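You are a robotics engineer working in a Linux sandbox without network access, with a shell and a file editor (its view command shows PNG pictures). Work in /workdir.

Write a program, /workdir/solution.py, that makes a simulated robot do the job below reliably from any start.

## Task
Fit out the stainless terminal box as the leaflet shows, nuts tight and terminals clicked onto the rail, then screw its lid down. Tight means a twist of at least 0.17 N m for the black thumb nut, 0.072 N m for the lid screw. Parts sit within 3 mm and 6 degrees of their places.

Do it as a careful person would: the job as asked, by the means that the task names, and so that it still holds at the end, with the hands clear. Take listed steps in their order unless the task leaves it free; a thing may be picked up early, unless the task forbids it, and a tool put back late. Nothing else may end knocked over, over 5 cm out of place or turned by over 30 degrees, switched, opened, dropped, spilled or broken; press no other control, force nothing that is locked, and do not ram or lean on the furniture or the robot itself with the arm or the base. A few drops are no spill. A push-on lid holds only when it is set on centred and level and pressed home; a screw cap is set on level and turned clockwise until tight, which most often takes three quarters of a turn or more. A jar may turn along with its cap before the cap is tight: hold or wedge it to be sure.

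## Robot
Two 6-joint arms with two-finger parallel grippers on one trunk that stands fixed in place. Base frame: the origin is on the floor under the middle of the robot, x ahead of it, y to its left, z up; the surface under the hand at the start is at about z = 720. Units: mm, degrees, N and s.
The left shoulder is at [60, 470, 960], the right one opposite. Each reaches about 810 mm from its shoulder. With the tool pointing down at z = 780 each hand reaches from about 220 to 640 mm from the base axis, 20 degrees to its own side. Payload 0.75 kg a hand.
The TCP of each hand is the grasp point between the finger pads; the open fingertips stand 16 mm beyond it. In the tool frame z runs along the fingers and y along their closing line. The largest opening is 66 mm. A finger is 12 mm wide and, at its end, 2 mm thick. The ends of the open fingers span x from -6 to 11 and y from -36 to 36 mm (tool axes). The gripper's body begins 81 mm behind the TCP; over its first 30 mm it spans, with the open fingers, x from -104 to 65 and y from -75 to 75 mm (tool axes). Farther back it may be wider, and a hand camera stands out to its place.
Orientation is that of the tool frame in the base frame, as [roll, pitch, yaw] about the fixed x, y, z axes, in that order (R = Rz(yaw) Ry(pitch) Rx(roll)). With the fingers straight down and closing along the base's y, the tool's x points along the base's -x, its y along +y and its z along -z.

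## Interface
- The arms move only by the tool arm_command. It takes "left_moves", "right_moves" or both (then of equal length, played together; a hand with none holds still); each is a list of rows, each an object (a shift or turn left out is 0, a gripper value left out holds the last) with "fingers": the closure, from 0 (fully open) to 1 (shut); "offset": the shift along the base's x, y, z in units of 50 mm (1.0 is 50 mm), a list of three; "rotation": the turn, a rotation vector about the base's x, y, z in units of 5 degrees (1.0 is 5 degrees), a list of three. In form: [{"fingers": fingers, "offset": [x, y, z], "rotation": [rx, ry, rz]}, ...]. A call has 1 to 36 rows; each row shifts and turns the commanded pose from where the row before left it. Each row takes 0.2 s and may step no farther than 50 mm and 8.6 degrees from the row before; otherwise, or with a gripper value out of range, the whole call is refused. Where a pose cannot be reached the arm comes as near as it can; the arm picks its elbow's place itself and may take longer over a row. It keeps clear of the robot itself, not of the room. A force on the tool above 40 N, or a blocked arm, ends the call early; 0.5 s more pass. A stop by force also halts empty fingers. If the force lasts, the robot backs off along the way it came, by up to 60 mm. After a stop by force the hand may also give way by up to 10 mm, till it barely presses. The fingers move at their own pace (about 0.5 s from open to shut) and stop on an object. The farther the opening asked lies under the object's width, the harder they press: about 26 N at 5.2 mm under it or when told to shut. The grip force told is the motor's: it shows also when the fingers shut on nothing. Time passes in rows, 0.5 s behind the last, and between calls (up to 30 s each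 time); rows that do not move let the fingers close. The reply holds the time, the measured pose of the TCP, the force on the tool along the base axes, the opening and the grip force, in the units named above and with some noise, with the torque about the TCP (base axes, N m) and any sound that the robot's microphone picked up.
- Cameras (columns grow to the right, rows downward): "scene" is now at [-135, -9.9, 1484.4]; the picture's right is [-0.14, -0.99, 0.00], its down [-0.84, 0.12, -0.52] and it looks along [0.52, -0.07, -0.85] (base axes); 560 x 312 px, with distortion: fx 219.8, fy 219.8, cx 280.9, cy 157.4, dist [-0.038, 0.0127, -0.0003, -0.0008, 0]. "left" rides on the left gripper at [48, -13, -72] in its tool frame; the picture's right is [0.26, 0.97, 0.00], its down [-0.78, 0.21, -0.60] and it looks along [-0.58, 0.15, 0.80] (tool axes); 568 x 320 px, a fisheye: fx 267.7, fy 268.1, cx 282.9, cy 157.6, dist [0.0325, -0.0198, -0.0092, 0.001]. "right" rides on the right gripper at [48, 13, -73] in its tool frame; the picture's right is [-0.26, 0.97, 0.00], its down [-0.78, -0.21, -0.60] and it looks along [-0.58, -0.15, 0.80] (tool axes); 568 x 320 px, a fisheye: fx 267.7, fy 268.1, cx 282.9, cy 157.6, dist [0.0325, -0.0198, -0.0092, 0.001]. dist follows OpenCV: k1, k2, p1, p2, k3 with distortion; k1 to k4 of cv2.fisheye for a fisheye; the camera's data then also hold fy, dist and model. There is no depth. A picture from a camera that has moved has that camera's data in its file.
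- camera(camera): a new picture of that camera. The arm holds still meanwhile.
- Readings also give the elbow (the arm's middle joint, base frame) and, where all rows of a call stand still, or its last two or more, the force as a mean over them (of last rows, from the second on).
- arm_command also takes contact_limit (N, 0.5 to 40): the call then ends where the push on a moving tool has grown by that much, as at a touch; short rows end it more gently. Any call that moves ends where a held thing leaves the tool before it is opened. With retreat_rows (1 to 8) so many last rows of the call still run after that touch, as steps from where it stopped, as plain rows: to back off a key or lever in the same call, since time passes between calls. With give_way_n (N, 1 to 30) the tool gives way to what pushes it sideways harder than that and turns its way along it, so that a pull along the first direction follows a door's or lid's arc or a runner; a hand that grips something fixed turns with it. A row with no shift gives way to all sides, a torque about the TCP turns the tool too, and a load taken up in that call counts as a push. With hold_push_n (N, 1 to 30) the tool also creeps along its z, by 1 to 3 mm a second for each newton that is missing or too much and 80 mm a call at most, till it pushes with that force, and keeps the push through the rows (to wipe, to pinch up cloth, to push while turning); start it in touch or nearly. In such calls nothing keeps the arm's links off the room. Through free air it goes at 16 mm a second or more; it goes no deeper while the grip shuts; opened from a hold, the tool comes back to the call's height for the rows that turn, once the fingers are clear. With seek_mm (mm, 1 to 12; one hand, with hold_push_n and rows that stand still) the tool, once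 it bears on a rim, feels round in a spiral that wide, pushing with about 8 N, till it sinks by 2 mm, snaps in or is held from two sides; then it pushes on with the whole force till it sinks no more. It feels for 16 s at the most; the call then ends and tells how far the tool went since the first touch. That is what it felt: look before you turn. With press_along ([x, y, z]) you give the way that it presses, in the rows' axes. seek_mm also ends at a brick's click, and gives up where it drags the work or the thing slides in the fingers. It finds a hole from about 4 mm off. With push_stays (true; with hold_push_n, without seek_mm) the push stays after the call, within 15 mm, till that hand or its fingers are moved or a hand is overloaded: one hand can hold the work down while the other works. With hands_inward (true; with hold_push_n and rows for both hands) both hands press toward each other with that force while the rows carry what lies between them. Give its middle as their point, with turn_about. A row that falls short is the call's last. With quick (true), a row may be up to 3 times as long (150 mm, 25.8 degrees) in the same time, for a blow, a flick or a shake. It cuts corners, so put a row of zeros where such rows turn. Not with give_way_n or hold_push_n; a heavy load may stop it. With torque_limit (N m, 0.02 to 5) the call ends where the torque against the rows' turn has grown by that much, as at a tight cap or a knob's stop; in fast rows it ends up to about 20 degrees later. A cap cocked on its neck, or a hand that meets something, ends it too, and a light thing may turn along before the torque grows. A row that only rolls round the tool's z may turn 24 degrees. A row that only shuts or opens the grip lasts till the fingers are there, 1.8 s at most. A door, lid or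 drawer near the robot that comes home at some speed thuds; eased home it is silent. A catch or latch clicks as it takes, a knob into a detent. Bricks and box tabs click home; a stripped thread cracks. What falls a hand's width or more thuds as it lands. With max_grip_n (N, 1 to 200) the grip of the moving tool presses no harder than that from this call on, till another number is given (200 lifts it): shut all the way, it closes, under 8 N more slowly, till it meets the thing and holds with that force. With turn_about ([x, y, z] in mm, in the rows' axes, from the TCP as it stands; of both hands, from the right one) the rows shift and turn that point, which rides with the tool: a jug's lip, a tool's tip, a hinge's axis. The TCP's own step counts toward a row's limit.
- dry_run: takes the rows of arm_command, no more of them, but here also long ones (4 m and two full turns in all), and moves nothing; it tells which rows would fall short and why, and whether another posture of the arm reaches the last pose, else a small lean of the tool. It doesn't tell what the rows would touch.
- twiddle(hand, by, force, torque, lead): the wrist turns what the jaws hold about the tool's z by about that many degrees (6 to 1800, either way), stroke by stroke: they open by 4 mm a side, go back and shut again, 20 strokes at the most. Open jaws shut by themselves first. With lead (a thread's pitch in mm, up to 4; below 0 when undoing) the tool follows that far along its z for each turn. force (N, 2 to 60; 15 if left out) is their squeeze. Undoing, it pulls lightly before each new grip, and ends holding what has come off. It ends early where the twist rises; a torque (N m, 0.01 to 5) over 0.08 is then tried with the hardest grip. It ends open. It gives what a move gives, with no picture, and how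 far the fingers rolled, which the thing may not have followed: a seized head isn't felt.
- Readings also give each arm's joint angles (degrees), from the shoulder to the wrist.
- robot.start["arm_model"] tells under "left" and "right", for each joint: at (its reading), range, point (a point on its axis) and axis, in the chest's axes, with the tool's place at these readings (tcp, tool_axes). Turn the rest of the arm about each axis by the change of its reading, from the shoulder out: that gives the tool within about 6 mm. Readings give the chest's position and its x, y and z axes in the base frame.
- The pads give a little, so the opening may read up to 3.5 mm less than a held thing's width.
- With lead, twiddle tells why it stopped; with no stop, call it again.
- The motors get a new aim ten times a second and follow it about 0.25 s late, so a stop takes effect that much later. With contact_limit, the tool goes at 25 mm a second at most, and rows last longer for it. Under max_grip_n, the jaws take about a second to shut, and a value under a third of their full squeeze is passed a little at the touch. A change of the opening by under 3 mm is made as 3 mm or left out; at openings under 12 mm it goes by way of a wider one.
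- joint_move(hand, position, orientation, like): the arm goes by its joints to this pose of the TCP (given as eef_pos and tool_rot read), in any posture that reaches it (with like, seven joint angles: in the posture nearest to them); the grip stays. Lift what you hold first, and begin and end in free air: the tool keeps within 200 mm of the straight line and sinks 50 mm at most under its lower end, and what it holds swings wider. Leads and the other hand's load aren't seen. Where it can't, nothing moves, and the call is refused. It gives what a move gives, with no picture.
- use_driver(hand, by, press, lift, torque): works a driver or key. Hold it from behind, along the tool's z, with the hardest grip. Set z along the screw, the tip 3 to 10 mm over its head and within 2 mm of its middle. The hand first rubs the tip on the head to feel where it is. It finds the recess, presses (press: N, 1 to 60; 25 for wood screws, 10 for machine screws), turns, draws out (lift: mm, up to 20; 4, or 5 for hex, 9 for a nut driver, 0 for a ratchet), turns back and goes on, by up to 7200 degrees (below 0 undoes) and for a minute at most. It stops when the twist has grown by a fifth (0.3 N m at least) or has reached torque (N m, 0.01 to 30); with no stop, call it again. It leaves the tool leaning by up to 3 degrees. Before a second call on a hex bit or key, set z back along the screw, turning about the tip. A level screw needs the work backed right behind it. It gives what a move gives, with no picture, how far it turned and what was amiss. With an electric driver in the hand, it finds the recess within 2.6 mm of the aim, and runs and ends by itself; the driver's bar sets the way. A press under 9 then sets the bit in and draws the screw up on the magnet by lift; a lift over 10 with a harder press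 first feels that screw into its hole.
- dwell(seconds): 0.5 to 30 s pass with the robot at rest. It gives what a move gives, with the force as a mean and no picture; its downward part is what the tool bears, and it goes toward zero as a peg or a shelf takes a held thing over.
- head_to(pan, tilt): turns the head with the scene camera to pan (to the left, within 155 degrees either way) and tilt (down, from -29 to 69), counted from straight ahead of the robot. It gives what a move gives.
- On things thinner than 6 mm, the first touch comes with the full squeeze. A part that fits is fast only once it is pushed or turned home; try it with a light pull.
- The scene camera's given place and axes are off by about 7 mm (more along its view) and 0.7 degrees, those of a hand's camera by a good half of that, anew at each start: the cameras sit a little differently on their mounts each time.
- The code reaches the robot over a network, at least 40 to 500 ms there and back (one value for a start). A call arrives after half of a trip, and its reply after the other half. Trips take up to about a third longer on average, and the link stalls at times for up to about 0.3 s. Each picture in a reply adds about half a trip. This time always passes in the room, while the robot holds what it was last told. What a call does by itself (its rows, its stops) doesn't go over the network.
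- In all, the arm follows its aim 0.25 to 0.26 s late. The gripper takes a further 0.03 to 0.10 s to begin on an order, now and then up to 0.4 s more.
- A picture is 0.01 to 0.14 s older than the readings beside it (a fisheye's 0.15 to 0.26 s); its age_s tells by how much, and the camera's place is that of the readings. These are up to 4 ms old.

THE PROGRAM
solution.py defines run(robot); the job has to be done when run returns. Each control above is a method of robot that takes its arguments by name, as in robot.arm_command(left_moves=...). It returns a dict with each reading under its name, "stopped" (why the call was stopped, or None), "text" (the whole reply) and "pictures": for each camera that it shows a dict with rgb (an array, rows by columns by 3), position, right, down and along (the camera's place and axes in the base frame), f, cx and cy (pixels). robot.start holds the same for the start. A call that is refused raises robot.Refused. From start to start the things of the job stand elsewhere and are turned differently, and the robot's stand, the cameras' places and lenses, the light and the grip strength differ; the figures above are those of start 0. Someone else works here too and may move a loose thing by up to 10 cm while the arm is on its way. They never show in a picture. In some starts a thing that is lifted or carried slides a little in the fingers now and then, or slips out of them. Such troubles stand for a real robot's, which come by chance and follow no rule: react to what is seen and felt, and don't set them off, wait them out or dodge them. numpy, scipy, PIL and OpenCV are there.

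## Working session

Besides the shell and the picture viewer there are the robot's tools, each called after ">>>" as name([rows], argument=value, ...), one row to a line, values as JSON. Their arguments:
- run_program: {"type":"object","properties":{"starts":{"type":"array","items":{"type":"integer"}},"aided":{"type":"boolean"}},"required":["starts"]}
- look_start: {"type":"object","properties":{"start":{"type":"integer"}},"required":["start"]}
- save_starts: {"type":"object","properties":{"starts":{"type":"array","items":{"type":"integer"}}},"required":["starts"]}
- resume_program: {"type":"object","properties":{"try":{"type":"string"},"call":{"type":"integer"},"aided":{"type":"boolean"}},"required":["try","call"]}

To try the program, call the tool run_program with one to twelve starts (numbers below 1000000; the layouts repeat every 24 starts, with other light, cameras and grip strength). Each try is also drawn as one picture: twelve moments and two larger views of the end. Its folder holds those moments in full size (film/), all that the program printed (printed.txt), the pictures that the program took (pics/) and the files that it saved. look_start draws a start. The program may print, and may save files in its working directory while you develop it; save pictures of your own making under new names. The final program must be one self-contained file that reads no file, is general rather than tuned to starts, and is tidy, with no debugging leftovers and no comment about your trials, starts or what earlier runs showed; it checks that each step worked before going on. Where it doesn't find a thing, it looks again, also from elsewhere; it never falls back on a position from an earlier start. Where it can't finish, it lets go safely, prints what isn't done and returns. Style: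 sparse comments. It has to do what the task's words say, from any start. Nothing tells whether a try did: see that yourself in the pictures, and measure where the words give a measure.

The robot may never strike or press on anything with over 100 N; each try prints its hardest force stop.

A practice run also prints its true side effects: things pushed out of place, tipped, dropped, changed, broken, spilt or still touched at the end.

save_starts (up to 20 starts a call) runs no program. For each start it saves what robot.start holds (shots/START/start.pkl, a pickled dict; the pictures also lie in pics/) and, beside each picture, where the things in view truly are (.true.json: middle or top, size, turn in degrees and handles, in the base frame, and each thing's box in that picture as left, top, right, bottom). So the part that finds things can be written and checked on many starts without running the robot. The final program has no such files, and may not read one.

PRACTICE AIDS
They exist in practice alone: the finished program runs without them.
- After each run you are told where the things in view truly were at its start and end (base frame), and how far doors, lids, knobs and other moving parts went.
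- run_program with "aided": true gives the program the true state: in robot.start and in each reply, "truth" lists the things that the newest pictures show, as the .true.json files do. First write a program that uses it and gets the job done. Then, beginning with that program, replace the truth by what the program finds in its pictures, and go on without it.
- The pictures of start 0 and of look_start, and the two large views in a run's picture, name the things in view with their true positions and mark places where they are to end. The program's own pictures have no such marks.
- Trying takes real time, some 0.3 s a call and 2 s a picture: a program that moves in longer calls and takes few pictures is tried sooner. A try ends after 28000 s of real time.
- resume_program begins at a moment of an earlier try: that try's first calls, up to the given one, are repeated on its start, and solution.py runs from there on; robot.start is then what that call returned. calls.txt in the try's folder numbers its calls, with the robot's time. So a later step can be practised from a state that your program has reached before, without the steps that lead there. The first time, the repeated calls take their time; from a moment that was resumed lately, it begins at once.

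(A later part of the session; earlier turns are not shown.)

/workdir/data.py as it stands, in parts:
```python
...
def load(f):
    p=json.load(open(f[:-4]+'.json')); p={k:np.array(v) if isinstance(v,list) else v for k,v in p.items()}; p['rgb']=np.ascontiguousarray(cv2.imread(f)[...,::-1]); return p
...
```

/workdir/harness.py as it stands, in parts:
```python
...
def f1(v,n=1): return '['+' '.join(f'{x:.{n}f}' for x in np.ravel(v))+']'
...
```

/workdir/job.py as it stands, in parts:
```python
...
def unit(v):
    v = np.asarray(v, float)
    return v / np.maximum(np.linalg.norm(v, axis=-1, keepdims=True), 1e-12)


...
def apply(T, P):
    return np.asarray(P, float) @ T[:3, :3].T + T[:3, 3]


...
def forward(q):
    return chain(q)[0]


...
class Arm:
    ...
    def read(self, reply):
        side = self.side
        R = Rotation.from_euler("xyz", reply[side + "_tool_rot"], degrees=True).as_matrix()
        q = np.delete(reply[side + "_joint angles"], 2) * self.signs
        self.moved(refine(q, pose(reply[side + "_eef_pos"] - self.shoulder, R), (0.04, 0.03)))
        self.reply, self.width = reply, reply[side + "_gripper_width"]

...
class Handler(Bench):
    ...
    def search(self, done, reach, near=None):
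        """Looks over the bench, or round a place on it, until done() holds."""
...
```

```bash
cd /workdir && cat > h3.py <<'EOF'
from h1 import *
import re
for run in sys.argv[1:]:
    rec=pickle.load(open(f'runs/{run}/rec.pkl','rb')); by={r[0]:r for r in rec}; L=open(f'runs/{run}/log.txt').read().split('\n'); last=0; armed=False
    for l in L:
        if 'GAUGE' in l: armed=True
        if ' look ' in l: last=int(l.split()[0])
        m=re.search(r'lower to 8.0: (\S+) h \S+ \[(\S+) (\S+) (\S+)',l)
        if m and armed:
            armed=False; n=int(l.split()[0]); off=np.array([float(m[i]) for i in (2,3,4)]); tip=lambda q:apply(forward(q),TIP); end=tip(by[n][4]); rad=unit(end[:2]); Rm=np.array([[rad[0],rad[1],0],[-rad[1],rad[0],0],[0,0,1]])
            print(run[4:],m[1][0],' '.join(f1(Rm@(tip(by[k][4])-end+off)) for k in range(last+1,n+1) if k in by).replace('] [','|'))
EOF
python h3.py 018_start4 018_start9 018_start16 018_start10 018_start0 018_start14; for s in 16 10 14; do grep -m1 "jaws 0.0 -> [78]" runs/018_start$s/log.txt; done
```

```text
start4 F [-0.2 -0.0 15.8|1.3 0.6 11.7|1.3 0.6 11.6|1.8 0.5 11.6|1.8 0.6 11.6]
start4 F [1.1 -0.3 16.0|-0.9 0.2 16.6|0.9 -0.1 12.7|1.5 -0.2 11.5|1.7 -0.2 11.5|1.8 -0.1 11.5]
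start9 F [1.4 -0.2 18.0|0.0 -0.1 16.7|0.7 -0.0 13.0|0.8 0.0 9.8|1.2 0.2 9.5|1.8 0.3 9.9|1.6 0.3 10.1]
start9 F [0.3 -0.4 11.5|0.6 -0.3 11.4|0.9 -0.2 11.2|1.1 -0.1 11.4]
start16 F [0.5 -0.3 16.9|0.9 -0.4 11.7|1.4 0.1 11.3|1.9 0.1 11.2|2.0 0.2 11.2]
start16 F [-1.2 1.0 14.8|-0.7 1.2 15.3|0.8 0.7 11.4|1.6 0.5 11.4|1.8 0.4 11.4|2.2 0.4 11.4]
start16 T [-1.0 0.7 14.9|-0.6 0.3 15.3|0.1 -1.7 11.3|0.3 -0.4 5.6]
start16 T [-0.4 1.1 10.9|0.2 1.0 8.8|0.1 0.8 7.6]
start10 T [0.2 -0.9 15.3|-0.1 -0.5 15.0|0.7 0.1 9.8|-0.3 0.1 6.4]
start10 F [-0.2 -0.5 15.7|0.5 -0.2 11.5|0.9 -0.2 10.0|1.9 -0.4 10.2|1.8 -0.5 10.1|0.6 -0.0 9.8]
start10 F [-0.7 0.3 15.9|0.7 -0.5 10.8|1.4 -0.5 10.8|1.0 -0.3 10.7|0.7 -0.5 10.6]
start0 T [-1.2 -1.9 16.4|-0.6 -0.5 15.3|-0.2 -0.2 9.9|-0.3 -0.3 5.6]
start14 T [1.0 -1.3 16.9|-0.2 -1.0 15.0|0.4 0.4 16.2|-0.4 0.4 15.6|0.5 -0.3 10.8|0.8 -0.3 7.3]
start14 F [0.9 1.1 16.8|1.3 -1.0 16.6|0.8 -0.2 16.6|-0.4 -1.1 15.4|-0.2 0.0 10.3|1.5 0.4 9.8|1.8 0.4 9.9|1.9 0.3 9.8]
84 230    jaws 0.0 -> 7.8 33.2N
157 395    jaws 0.0 -> 7.8 33.4N
133 294    jaws 0.0 -> 8.1 32.8N
```

```bash
cd /workdir && wc -l src/*.py && cat src/a_geom.py src/b_kin.py src/c_parts.py src/d_belief.py
```

```text
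   182 src/a_geom.py
    71 src/b_kin.py
   138 src/c_parts.py
   115 src/d_belief.py
   233 src/e_arm.py
   319 src/f_see.py
   179 src/g_scene.py
   297 src/h_plan.py
   321 src/i_hand.py
   290 src/j_job.py
  2145 total
from functools import cached_property, lru_cache, partial

import cv2
import numpy as np
from scipy import ndimage
from scipy.spatial import ConvexHull
from scipy.spatial.transform import Rotation

TABLE = 720.0
EX, EY, EZ = np.eye(3)


# ---------------------------------------------------------------- poses

def unit(v):
    v = np.asarray(v, float)
    return v / np.maximum(np.linalg.norm(v, axis=-1, keepdims=True), 1e-12)


def turn(v):
    """Rotation matrix of a rotation vector in degrees."""
    return cv2.Rodrigues(np.radians(np.asarray(v, float)))[0]


def turn_of(R):
    return Rotation.from_matrix(R).as_rotvec(degrees=True)


def pose(p=(0, 0, 0), R=None):
    T = np.eye(4)
    T[:3, 3] = p
    if R is not None:
        T[:3, :3] = R
    return T


def shift(x=0.0, y=0.0, z=0.0):
    return pose((x, y, z))


def spin(x=0.0, y=0.0, z=0.0):
    return pose(R=turn((x, y, z)))


def inv(T):
    return pose(-T[:3, :3].T @ T[:3, 3], T[:3, :3].T)


def apply(T, P):
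    return np.asarray(P, float) @ T[:3, :3].T + T[:3, 3]


def nudge(T, d):
    """Shift by d[:3] and turn by d[3:] about the pose's own origin, in base axes."""
    return pose(T[:3, 3] + d[:3], turn(d[3:]) @ T[:3, :3])


def gap(A, B):
    """The nudge that takes B to A."""
    return np.r_[A[:3, 3] - B[:3, 3], turn_of(A[:3, :3] @ B[:3, :3].T)]


def heading(v):
    return np.degrees(np.arctan2(v[1], v[0]))


def wrap(a, period=360.0):
    return (a + period / 2) % period - period / 2


# ---------------------------------------------------------------- solids

class Solid:
    """A convex body with its sharp edges; round ones also know their axis."""

    def __init__(self, points, edges=()):
        self.points = np.asarray(points, float)
        self.edges = np.asarray(edges, int).reshape(-1, 2)
        self.barrel = None
        planes = ConvexHull(self.points).equations
        self.planes = planes[np.unique(planes.round(4) + 0.0, axis=0, return_index=True)[1]]


def arrange(points, axes):
    return np.asarray(points, float)[..., [axes.index(a) for a in "xyz"]]


def prism(outline, lo, hi, axes="xyz"):
    n = len(outline)
    points = [(u, v, w) for w in (lo, hi) for u, v in outline]
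    edges = [e for i in range(n) for e in ((i, (i + 1) % n), (n + i, n + (i + 1) % n), (i, n + i))]
    return Solid(arrange(points, axes), edges)


def block(x0, x1, y0, y1, z0, z1):
    return prism([(x0, y0), (x1, y0), (x1, y1), (x0, y1)], z0, z1)


def circle(u, v, r, n=16):
    a = (np.arange(n) + 0.5) * 2 * np.pi / n
    r = r * (1 + 3.3 / n ** 2)
    return np.c_[u + r * np.cos(a), v + r * np.sin(a)]


def cylinder(u, v, r, lo, hi, axes="xyz", n=16):
    s = prism(circle(u, v, r, n), lo, hi, axes)
    s.edges = s.edges[np.abs(s.edges[:, 0] - s.edges[:, 1]) != n]
    s.barrel = (arrange((u, v, lo), axes), arrange((u, v, hi), axes), r)
    return s


def decal(outline, w, axes="xyz"):
    return arrange([(u, v, w) for u, v in outline], axes)


def rect(u0, u1, v0, v1):
    return [(u0, v0), (u1, v0), (u1, v1), (u0, v1)]


class Model:
    """A rigid part: convex solids, flat marks on them, and points along all its edges."""

    def __init__(self, solids, marks=(), step=2.0):
        self.solids = solids
        self.planes = np.concatenate([s.planes for s in solids])
        self.first = np.cumsum([0] + [len(s.planes) for s in solids[:-1]])
        self.corners = np.concatenate([s.points for s in solids])
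        self.middle = (self.corners.min(0) + self.corners.max(0)) / 2
        self.radius = np.linalg.norm(self.corners - self.middle, axis=1).max()
        lines = [(s.points[a], s.points[b], True) for s in solids for a, b in s.edges]
        lines += [(p[i - 1], p[i], False) for p in marks for i in range(len(p))]
        ends = np.array([l[:2] for l in lines]).reshape(-1, 2, 3)
        count = np.maximum(1, np.linalg.norm(ends[:, 1] - ends[:, 0], axis=1) // step).astype(int)
        line = np.repeat(np.arange(len(lines)), count)
        frac = np.concatenate([(np.arange(c) + 0.5) / c for c in count] + [[]])
        along = ends[line, 1] - ends[line, 0]
        P, T = ends[line, 0] + along * frac[:, None], unit(along)
        keep = ~np.array([l[2] for l in lines], bool)[line] | self.creased(P, T)
        self.P, self.T = P[keep], T[keep]

    def depth(self, P):
        """Signed distance to the surface, negative inside (a lower bound outside)."""
        d = P @ self.planes[:, :3].T + self.planes[:, 3]
        return np.maximum.reduceat(d, self.first, axis=1).min(1)

    def creased(self, P, T):
        u = unit(np.cross(T, (0.31, 0.57, 0.76)))
        v = np.cross(T, u)
        inside = sum((self.depth(P + 0.05 * (np.cos(a) * u + np.sin(a) * v)) < 0).astype(int)
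                     for a in np.arange(24) * np.pi / 12)
        return (inside != 12) & (inside != 24)

    def entry(self, eye, rays):
        """How far along each ray the part begins (inf: missed)."""
        out = np.full(len(rays), np.inf)
        to = self.middle - eye
        near = np.linalg.norm(np.cross(unit(rays), to), axis=1) < self.radius
        if near.any():
            slope = rays[near] @ self.planes[:, :3].T
            slope[np.abs(slope) < 1e-9] = 1e-9
            t = -(self.planes[:, :3] @ eye + self.planes[:, 3]) / slope
            t_in = np.maximum.reduceat(np.where(slope < 0, t, 0), self.first, axis=1)
            t_out = np.minimum.reduceat(np.where(slope > 0, t, np.inf), self.first, axis=1)
            out[near] = np.where(t_in < t_out - 1e-4, t_in, np.inf).min(1)
        return out

    def limbs(self, eye):
        """Points on the outlines of the round solids, as seen from eye."""
        P, T = [np.zeros((0, 3))], [np.zeros((0, 3))]
        for s in self.solids:
            if s.barrel:
                a, b, r = s.barrel
                axis = unit(b - a)
                e = eye - a - axis * ((eye - a) @ axis)
                c = r / max(np.linalg.norm(e), 1e-6)
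                if c < 0.5:
                    n = int(min(12, max(1, np.linalg.norm(b - a) // 1.5)))
                    for side in (-1, 1):
                        out = c * unit(e) + side * np.sqrt(1 - c * c) * np.cross(axis, unit(e))
                        P.append(a + r * out + np.outer((np.arange(n) + 0.5) / n, b - a))
                        T.append(np.tile(axis, (n, 1)))
        return np.concatenate(P), np.concatenate(T)


# ---------------------------------------------------------------- arm kinematics, in the shoulder's frame

UPPER_ARM, FOREARM, HAND = np.array([59.55, 0.0, 300.0]), 300.0, 199.8
CRANK = np.degrees(np.arctan2(UPPER_ARM[0], UPPER_ARM[2]))
JOINT_AXES = (2, 1, 1, 2, 1, 2)
JOINT_LOW = np.array([-110, -60, CRANK + 14, -125, 16, -166])
JOINT_HIGH = np.array([110, 69, 150, 125, 119, 166])


def rotations(axis, degrees):
    a = np.radians(degrees)
    R = np.zeros(np.shape(a) + (3, 3))
    i, j = (axis + 1) % 3, (axis + 2) % 3
    R[..., axis, axis] = 1
    R[..., i, i] = R[..., j, j] = np.cos(a)
    R[..., j, i] = np.sin(a)
    R[..., i, j] = -R[..., j, i]
    return R


def chain(q):
    """Tool pose, joint axes and points on them, for any stack of joint angles."""
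    R, p = np.eye(3), np.zeros(q.shape[:-1] + (3,))
    axes, points = [], []
    for j, link in enumerate((0 * EZ, UPPER_ARM, FOREARM * EZ, 0 * EZ, 0 * EZ, HAND * EZ)):
        R = R @ rotations(JOINT_AXES[j], q[..., j])
        axes.append(R[..., JOINT_AXES[j]])
        points.append(p)
        p = p + R @ link
    T = np.zeros(q.shape[:-1] + (4, 4))
    T[..., :3, :3], T[..., :3, 3], T[..., 3, 3] = R, p, 1
    return T, np.stack(axes, -2), np.stack(points, -2)


def forward(q):
    return chain(q)[0]


def backward(T):
    """Joint angles, elbow up, for any stack of tool poses; the elbow's is nan out of reach."""
    R = T[..., :3, :3]
    w = T[..., :3, 3] - HAND * R[..., 2]
    r, a = np.hypot(w[..., 0], w[..., 1]), np.linalg.norm(UPPER_ARM)
    c = (r ** 2 + w[..., 2] ** 2 - a ** 2 - FOREARM ** 2) / (2 * a * FOREARM)
    bend = np.arccos(np.clip(c, -1, 1))
    waist = np.degrees(np.arctan2(w[..., 1], w[..., 0]))
    shoulder = np.degrees(np.arctan2(r, w[..., 2]) - np.arctan2(FOREARM * np.sin(bend), a + FOREARM * np.cos(bend))) - CRANK
    elbow = np.degrees(bend) + CRANK
    M = np.swapaxes(rotations(2, waist) @ rotations(1, shoulder + elbow), -1, -2) @ R
    wrist = np.degrees([np.arctan2(M[..., 1, 2], M[..., 0, 2]), np.arccos(np.clip(M[..., 2, 2], -1, 1)),
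                        np.arctan2(M[..., 2, 1], -M[..., 2, 0])])
    return np.stack([waist, shoulder, np.where(c <= 1, elbow, np.nan), *wrist], -1)


def joint_jacobian(q):
    """Nudge of the tool per degree of each joint."""
    T, axes, points = chain(q)
    return np.r_[np.radians(np.cross(axes, T[:3, 3] - points)).T, axes.T]


def within_range(q, slack=0.0):
    return ((q > JOINT_LOW - slack) & (q < JOINT_HIGH + slack)).all(-1)


def refine(q, T, sigma):
    """Rounded joint readings made finer by a reading of the tool's pose."""
    w = 1 / np.repeat(sigma, 3)
    A = np.r_[joint_jacobian(q) * w[:, None], np.eye(6) / 0.04]
    return q + np.linalg.lstsq(A, np.r_[gap(T, forward(q)) * w, np.zeros(6)], rcond=None)[0]


# ---------------------------------------------------------------- the parts, each in its own frame

SIGNS = (-1, 1)
HALF_TURN = [np.eye(4), spin(z=180)]
ANY_TURN = [spin(z=a) for a in range(0, 360, 15)]


class Grasp:
    """A tool pose in a part's frame; a final one will do for fitting, a skew one is approached in another pose."""

    def __init__(self, tool, width, cost, final, approach=None):
        self.tool, self.width, self.cost, self.final = tool, width, cost, final
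        self.square, self.approach = approach is None, tool if approach is None else approach
        self.opening = min(65, width + 11)


def grip(point, axis, width, cost=0.0, depths=(0,), final=True, leans=range(0, 360, 10), aside=0.0):
    """Grasps that shut along one axis of a part, the tips at or past a point, with any lean about that axis."""
    y = np.asarray(axis, float)
    z = -EZ if abs(y[2]) < 0.5 else -EX
    return [Grasp(pose(point + along * d, np.c_[np.cross(side * y, along), side * y, along]) @ inv(pose(TIP + aside * EX)),
                  width, cost + 0.25 * (max(depths) - d), final)
            for along in (turn(y * lean) @ z for lean in leans) for side in SIGNS for d in depths]


def low_grip(x, y, floor, width, cost=0.0):
    """Grasps from above, across y, whose lower corner comes down to a level at (x, y)."""
    grasps = grip((x, y, 0), EY, width, cost, leans=range(-55, 60, 5))
    for g in grasps:
        slope = g.tool[2, 0]
        g.tool[:] = g.tool @ shift(x=np.sign(slope) * np.interp(abs(slope), (0.2, 0.5, 0.7), (0, 3.8, 5.5)))
        g.tool[2, 3] += floor + 5 * abs(slope) - apply(g.tool, TIP)[2]
    return grasps


class Kind:
    def __init__(self, name, model, rests=((0, 0, 0),), twins=HALF_TURN[:1], grips=(), mass=0.01, spot=None, margin=0):
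        self.name, self.model, self.twins, self.mass, self.spot, self.margin = name, model, twins, mass, spot, margin
        self.rests = [self.resting(turn(r)) for r in rests]
        self.grasps = sum(grips, [])

    def resting(self, R):
        middle = R @ self.model.middle
        return pose((-middle[0], -middle[1], -(self.model.corners @ R[2]).min()), R)

    def nearest_rest(self, T):
        """The pose into which the part settles on the table from about T."""
        up = max(((rest @ twin)[2, :3] for rest in self.rests for twin in self.twins), key=lambda u: u @ T[2, :3])
        tilt = np.cross(T[:3, :3] @ up, EZ)
        R = turn(unit(tilt) * np.degrees(np.arccos(min(1, up @ T[2, :3])))) @ T[:3, :3]
        return shift(*apply(T, self.model.middle)[:2], TABLE) @ self.resting(R)


TIP = np.array([3.85, 0.0, 15.3])
BENCH = (-520, 600, -265, 290)
STUDS = [(-78, 0), (78, 0)]
LID_HOLES = [(-108, 63), (108, -63), (108, 63), (-108, -63)]
NOTCHES = (-45, 45)
BOX_TOP, POST_TOP, STUD_TOP, NOTCH_FLOOR = 73.5, 9.0, 30.0, 39.4
PLATE_TOP, RAIL_FLOOR, RAIL_TOP, LID_SEAT, LID_THICKNESS = 12.0, 13.5, 27.0, 66.0, 10.5
ROW = ["green", "grey", "grey", "grey", "blue", "blue", "red", "green", "white"]
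ROW_PITCH = 13.0


def box_model():
    solids = [block(-120, 120, -75, 75, 0, 2), block(-120, 120, 73.5, 75, 0, BOX_TOP),
              block(-120, 120, -75, -73.5, 0, NOTCH_FLOOR), block(-30, 30, -75, -73.5, NOTCH_FLOOR, BOX_TOP)]
    for a in SIGNS:
        solids += [block(a * 120, a * 118.5, -75, 75, 0, BOX_TOP), block(a * 60, a * 120, -75, -73.5, NOTCH_FLOOR, BOX_TOP),
                   cylinder(a * 78, 0, 3, POST_TOP, STUD_TOP, n=8), cylinder(a * 78, 0, 4.8, 2, POST_TOP, n=8)]
        for b in SIGNS:
            solids += [block(a * 99.3, a * 116.7, b * 54.3, b * 71.7, 60, BOX_TOP),
                       block(a * 121, a * 132.5, b * 45.4, b * 87.5, 0, 13.2), block(a * 90.4, a * 121, b * 76, b * 87.5, 0, 13.2)]
    return Model(solids, [decal(circle(x, y, 2.5, 12), BOX_TOP) for x, y in LID_HOLES], 3)


def rail_model():
    solids = [block(-92, 92, -11.6, 11.6, 0, 1.5), block(-62, -59, -17.2, 17.2, 15, 34)]
    for a in SIGNS:
        solids += [block(-92, 92, a * 11.6, a * 13.1, 0, 13.5), block(-92, 92, a * 11.6, a * 17.5, 13.5, 15)]
    return Model(solids, [decal(circle(x, y, 3.5), 1.5) for x, y in STUDS], 3)


def leaflet_model():
    up, back = np.array([0.53, 0.848]), np.array([2.0, 0.0])
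    cuts = np.linspace(0, 297, 9)
    return Model([prism([a * up, b * up, b * up + back, a * up + back], -210, 210, "xzy") for a, b in zip(cuts, cuts[1:])], step=12)


TRUNK = Model([block(-60, 182, -600, 600, 785, 835)] + [cylinder(60, 470 * a, 95, 835, 1000) for a in SIGNS], step=200)
BOX = Kind("box", box_model())
LEAFLET = Kind("leaflet", leaflet_model(), margin=10)
STRIP = Kind("screw strip", Model([block(-72, 72, -12, 12, 0, 12.5), Solid(block(-92, 92, -11, 11, 0, 7).points)], step=4))
STAND = Kind("driver stand", Model([block(-16, 16, -16, 16, 6, 78), block(-25, 25, -17, 17, 0, 6), Solid(cylinder(0, 0, 5, 78, 108, n=8).points),
                                    Solid(cylinder(0, 0, 17, 108, 228, n=8).points)], step=4), margin=5)
PLATE = Kind(
    "mounting plate",
    Model([block(-94, 94, -50, 50, 0, 3), block(-35, 35, 33.7, 45.9, 3, 20)],
          [decal(circle(x, y, 3.5), 3) for x, y in STUDS] + [decal(rect(-58.8, 58.8, -40, -28), 3)], 3),
    grips=[grip((x, 39.8, 9), EY, 12, abs(x) / 10, leans=range(-45, 50, 5)) for x in (-20, 0, 20)],
    mass=0.15, spot=((0, -34, 3), 0))
RAIL = Kind(
    "rail", rail_model(),
    grips=[grip((x, 0, 8), EY, 35, abs(x) / 10, leans=range(-50, 55, 5)) for x in (-20, 0, 20)]
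    + [grip((-60.5, 0, 18), EX, 3, 4, final=False, leans=range(-50, 55, 5))],
    mass=0.06, spot=((-60.5, 0, 29), 2))
LID = Kind(
    "lid",
    Model([block(-124, 124, -79, 79, 0, 10.5), block(-23, 23, -7.5, 7.5, 16, 35.6)],
          [decal(circle(x, y, 2.7), 10.5) for x, y in LID_HOLES] + [decal(rect(a * 35, a * 95.5, -52.2, 52.2), 10.5) for a in SIGNS], 4),
    twins=HALF_TURN, mass=0.3,
    grips=[grip((0, 0, 21), EY, 15, leans=range(-50, 55, 5)), grip((0, 0, 22), EX, 46, 1, leans=range(-50, 55, 5))])
TERMINAL = Kind(
    "terminal",
    Model([prism([(-24, 5), (24, 5), (24, 25), (16, 33), (-16, 33), (-24, 25)], -6, 6, "yzx")]
          + [block(-6, 6, a * 24, a * 18.1, 0, 5) for a in SIGNS], step=1.5),
    rests=[(0, 90, 0), (0, 0, 0), (0, 180, 0), (90, 0, 0)], twins=HALF_TURN,
    grips=[grip((0, 0, 14), EY, 48, depths=(0, 2.5)),
           grip((0, 0, 19), EZ, 28, 1, (2.5,), False), grip((0, 0, 19), EX, 12, 1, (3,), False, range(0, 360, 30))])
NUT = Kind(
    "thumb nut", Model([cylinder(0, 0, 12, 16, 28, n=24), cylinder(0, 0, 7, 0, 16)], [decal(circle(0, 0, 3.2), 28)], 1.5),
    rests=[(0, 0, 0), (0, 90, 0), (0, 180, 0)], twins=ANY_TURN,
    grips=[grip((0, 0, 22), EY, 24, depths=(3,))])
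ENTRY = Kind(
    "cable entry",
    Model([block(-19, 19, -9, 0, 0, 23.6), block(-14.5, 14.5, 0, 4, 0, 33.6), block(-19, 19, 4, 13, 0, 33.6),
           cylinder(0, 12, 8, -14, -9, "xzy", n=12)], step=1.5),
    rests=[(0, 0, 0), (-90, 0, 0), (0, 90, 0), (0, 180, 0)],
    grips=[grip((0, -0.5, 14), EY, 27, depths=(2,)),
           grip((0, 6, 16), EX, 38, 1, (2,), False)])
SCREW = Kind(
    "lid screw", Model([cylinder(0, 0, 4, 0, 4, n=12), cylinder(0, 0, 2, -17.5, 0, n=8)], step=1),
    rests=[(0, 83.5, 0)], twins=ANY_TURN, mass=0.002,
    grips=[grip((0, 0, 2), EY, 8, depths=(d,), leans=range(0, 360, 5), aside=a) for a, d in ((-2.4, 2.8), (0, 3.3), (2.4, 2.8))])
NUT_TURNING = low_grip(0, 0, 22, 24) + low_grip(3, 0, 24, 24, 2) + low_grip(-3, 0, 24, 24, 2)
SCREW_TURNING = low_grip(0, 0, 0.8, 8)


# ---------------------------------------------------------------- where things are, and how surely

def lever(r):
    """Carries a nudge over to a point that lies r farther on the same body."""
    A = np.eye(6)
    A[:3, 3:] = np.radians(np.cross(np.eye(3), r)).T
    return A


def both(R):
    return np.kron(np.eye(2), R)


def spread(*sigma):
    """Covariance of a nudge from (shift, turn) or from all six deviations."""
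    return np.diag(np.repeat(sigma, 6 // len(sigma)).astype(float) ** 2)


class Belief:
    """A Kalman filter over the errors of all frames: arms, cameras and parts."""

    def __init__(self):
        self.P, self.frames = np.zeros((0, 0)), []

    def add(self, frame):
        self.frames.append(frame)
        self.P = np.pad(self.P, (0, 6))
        return slice(len(self.P) - 6, len(self.P))

    def observe(self, H, information, z):
        PH = self.P @ H.T
        gain = PH @ np.linalg.solve(np.eye(6) + information @ H @ PH, information)
        self.P -= gain @ PH.T
        self.P = (self.P + self.P.T) / 2
        step = gain @ z
        for frame in self.frames:
            frame.correct(step[frame.slot])


class Frame:
    """A pose in its parent's frame; its error is a nudge in the parent's axes."""

    def __init__(self, belief, parent=None, local=np.eye(4), doubt=spread(0, 0)):
        self.belief, self.slot = belief, belief.add(self)
        self.reset(parent, local, doubt)

    def reset(self, parent, local, doubt):
        self.parent, self.local = parent, local
        P = self.belief.P
        P[self.slot] = P[:, self.slot] = 0
        P[self.slot, self.slot] = doubt

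    def loosen(self, doubt):
        self.belief.P[self.slot, self.slot] += doubt

    def correct(self, step):
        self.local = nudge(self.local, step)

    def freedom(self):
        return np.eye(6)

    def pose(self):
        return self.local if self.parent is None else self.parent.pose() @ self.local

    def jacobian(self):
        if self.parent is None:
            return np.zeros((6, len(self.belief.P)))
        T = self.parent.pose()
        J = lever(T[:3, :3] @ self.local[:3, 3]) @ self.parent.jacobian()
        J[:, self.slot] += both(T[:3, :3]) @ self.freedom()
        return J

    def against(self, other):
        """Jacobian of this frame's nudge relative to another frame, in base axes."""
        return self.jacobian() - lever(self.pose()[:3, 3] - other.pose()[:3, 3]) @ other.jacobian()

    def within(self, other):
        return inv(other.pose()) @ self.pose()

    def attach(self, parent, doubt):
        A = both(parent.pose()[:3, :3]).T @ self.against(parent)
        P = self.belief.P
        rows = A @ P
        self.parent, self.local = parent, self.within(parent)
        P[self.slot], P[:, self.slot] = rows, rows.T
        P[self.slot, self.slot] = rows @ A.T + doubt

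    def pin(self, local, *sigma):
        """Takes in that the frame has this local pose, so exactly along each axis."""
        H = np.zeros((6, len(self.belief.P)))
        H[:, self.slot] = np.eye(6)
        self.belief.observe(H, np.linalg.inv(spread(*sigma)), gap(local, self.local))


class Thing(Frame):
    """A part; it has no parent while its place is unknown."""

    def __init__(self, belief, kind, colour):
        super().__init__(belief)
        self.kind, self.model, self.colour = kind, kind.model, colour
        self.fitted, self.handled, self.turned = False, False, 0.0
        self.shades, self.votes, self.last_seen = [], 0.0, None

    def __str__(self):
        return f"{self.colour} terminal" if self.kind is TERMINAL else self.kind.name

    def middle(self):
        return apply(self.pose(), self.model.middle)

    def forget(self):
        self.last_seen = self.middle()
        self.reset(None, np.eye(4), spread(0, 0))
        self.fitted, self.votes, self.turned = False, 0.0, 0.0
```

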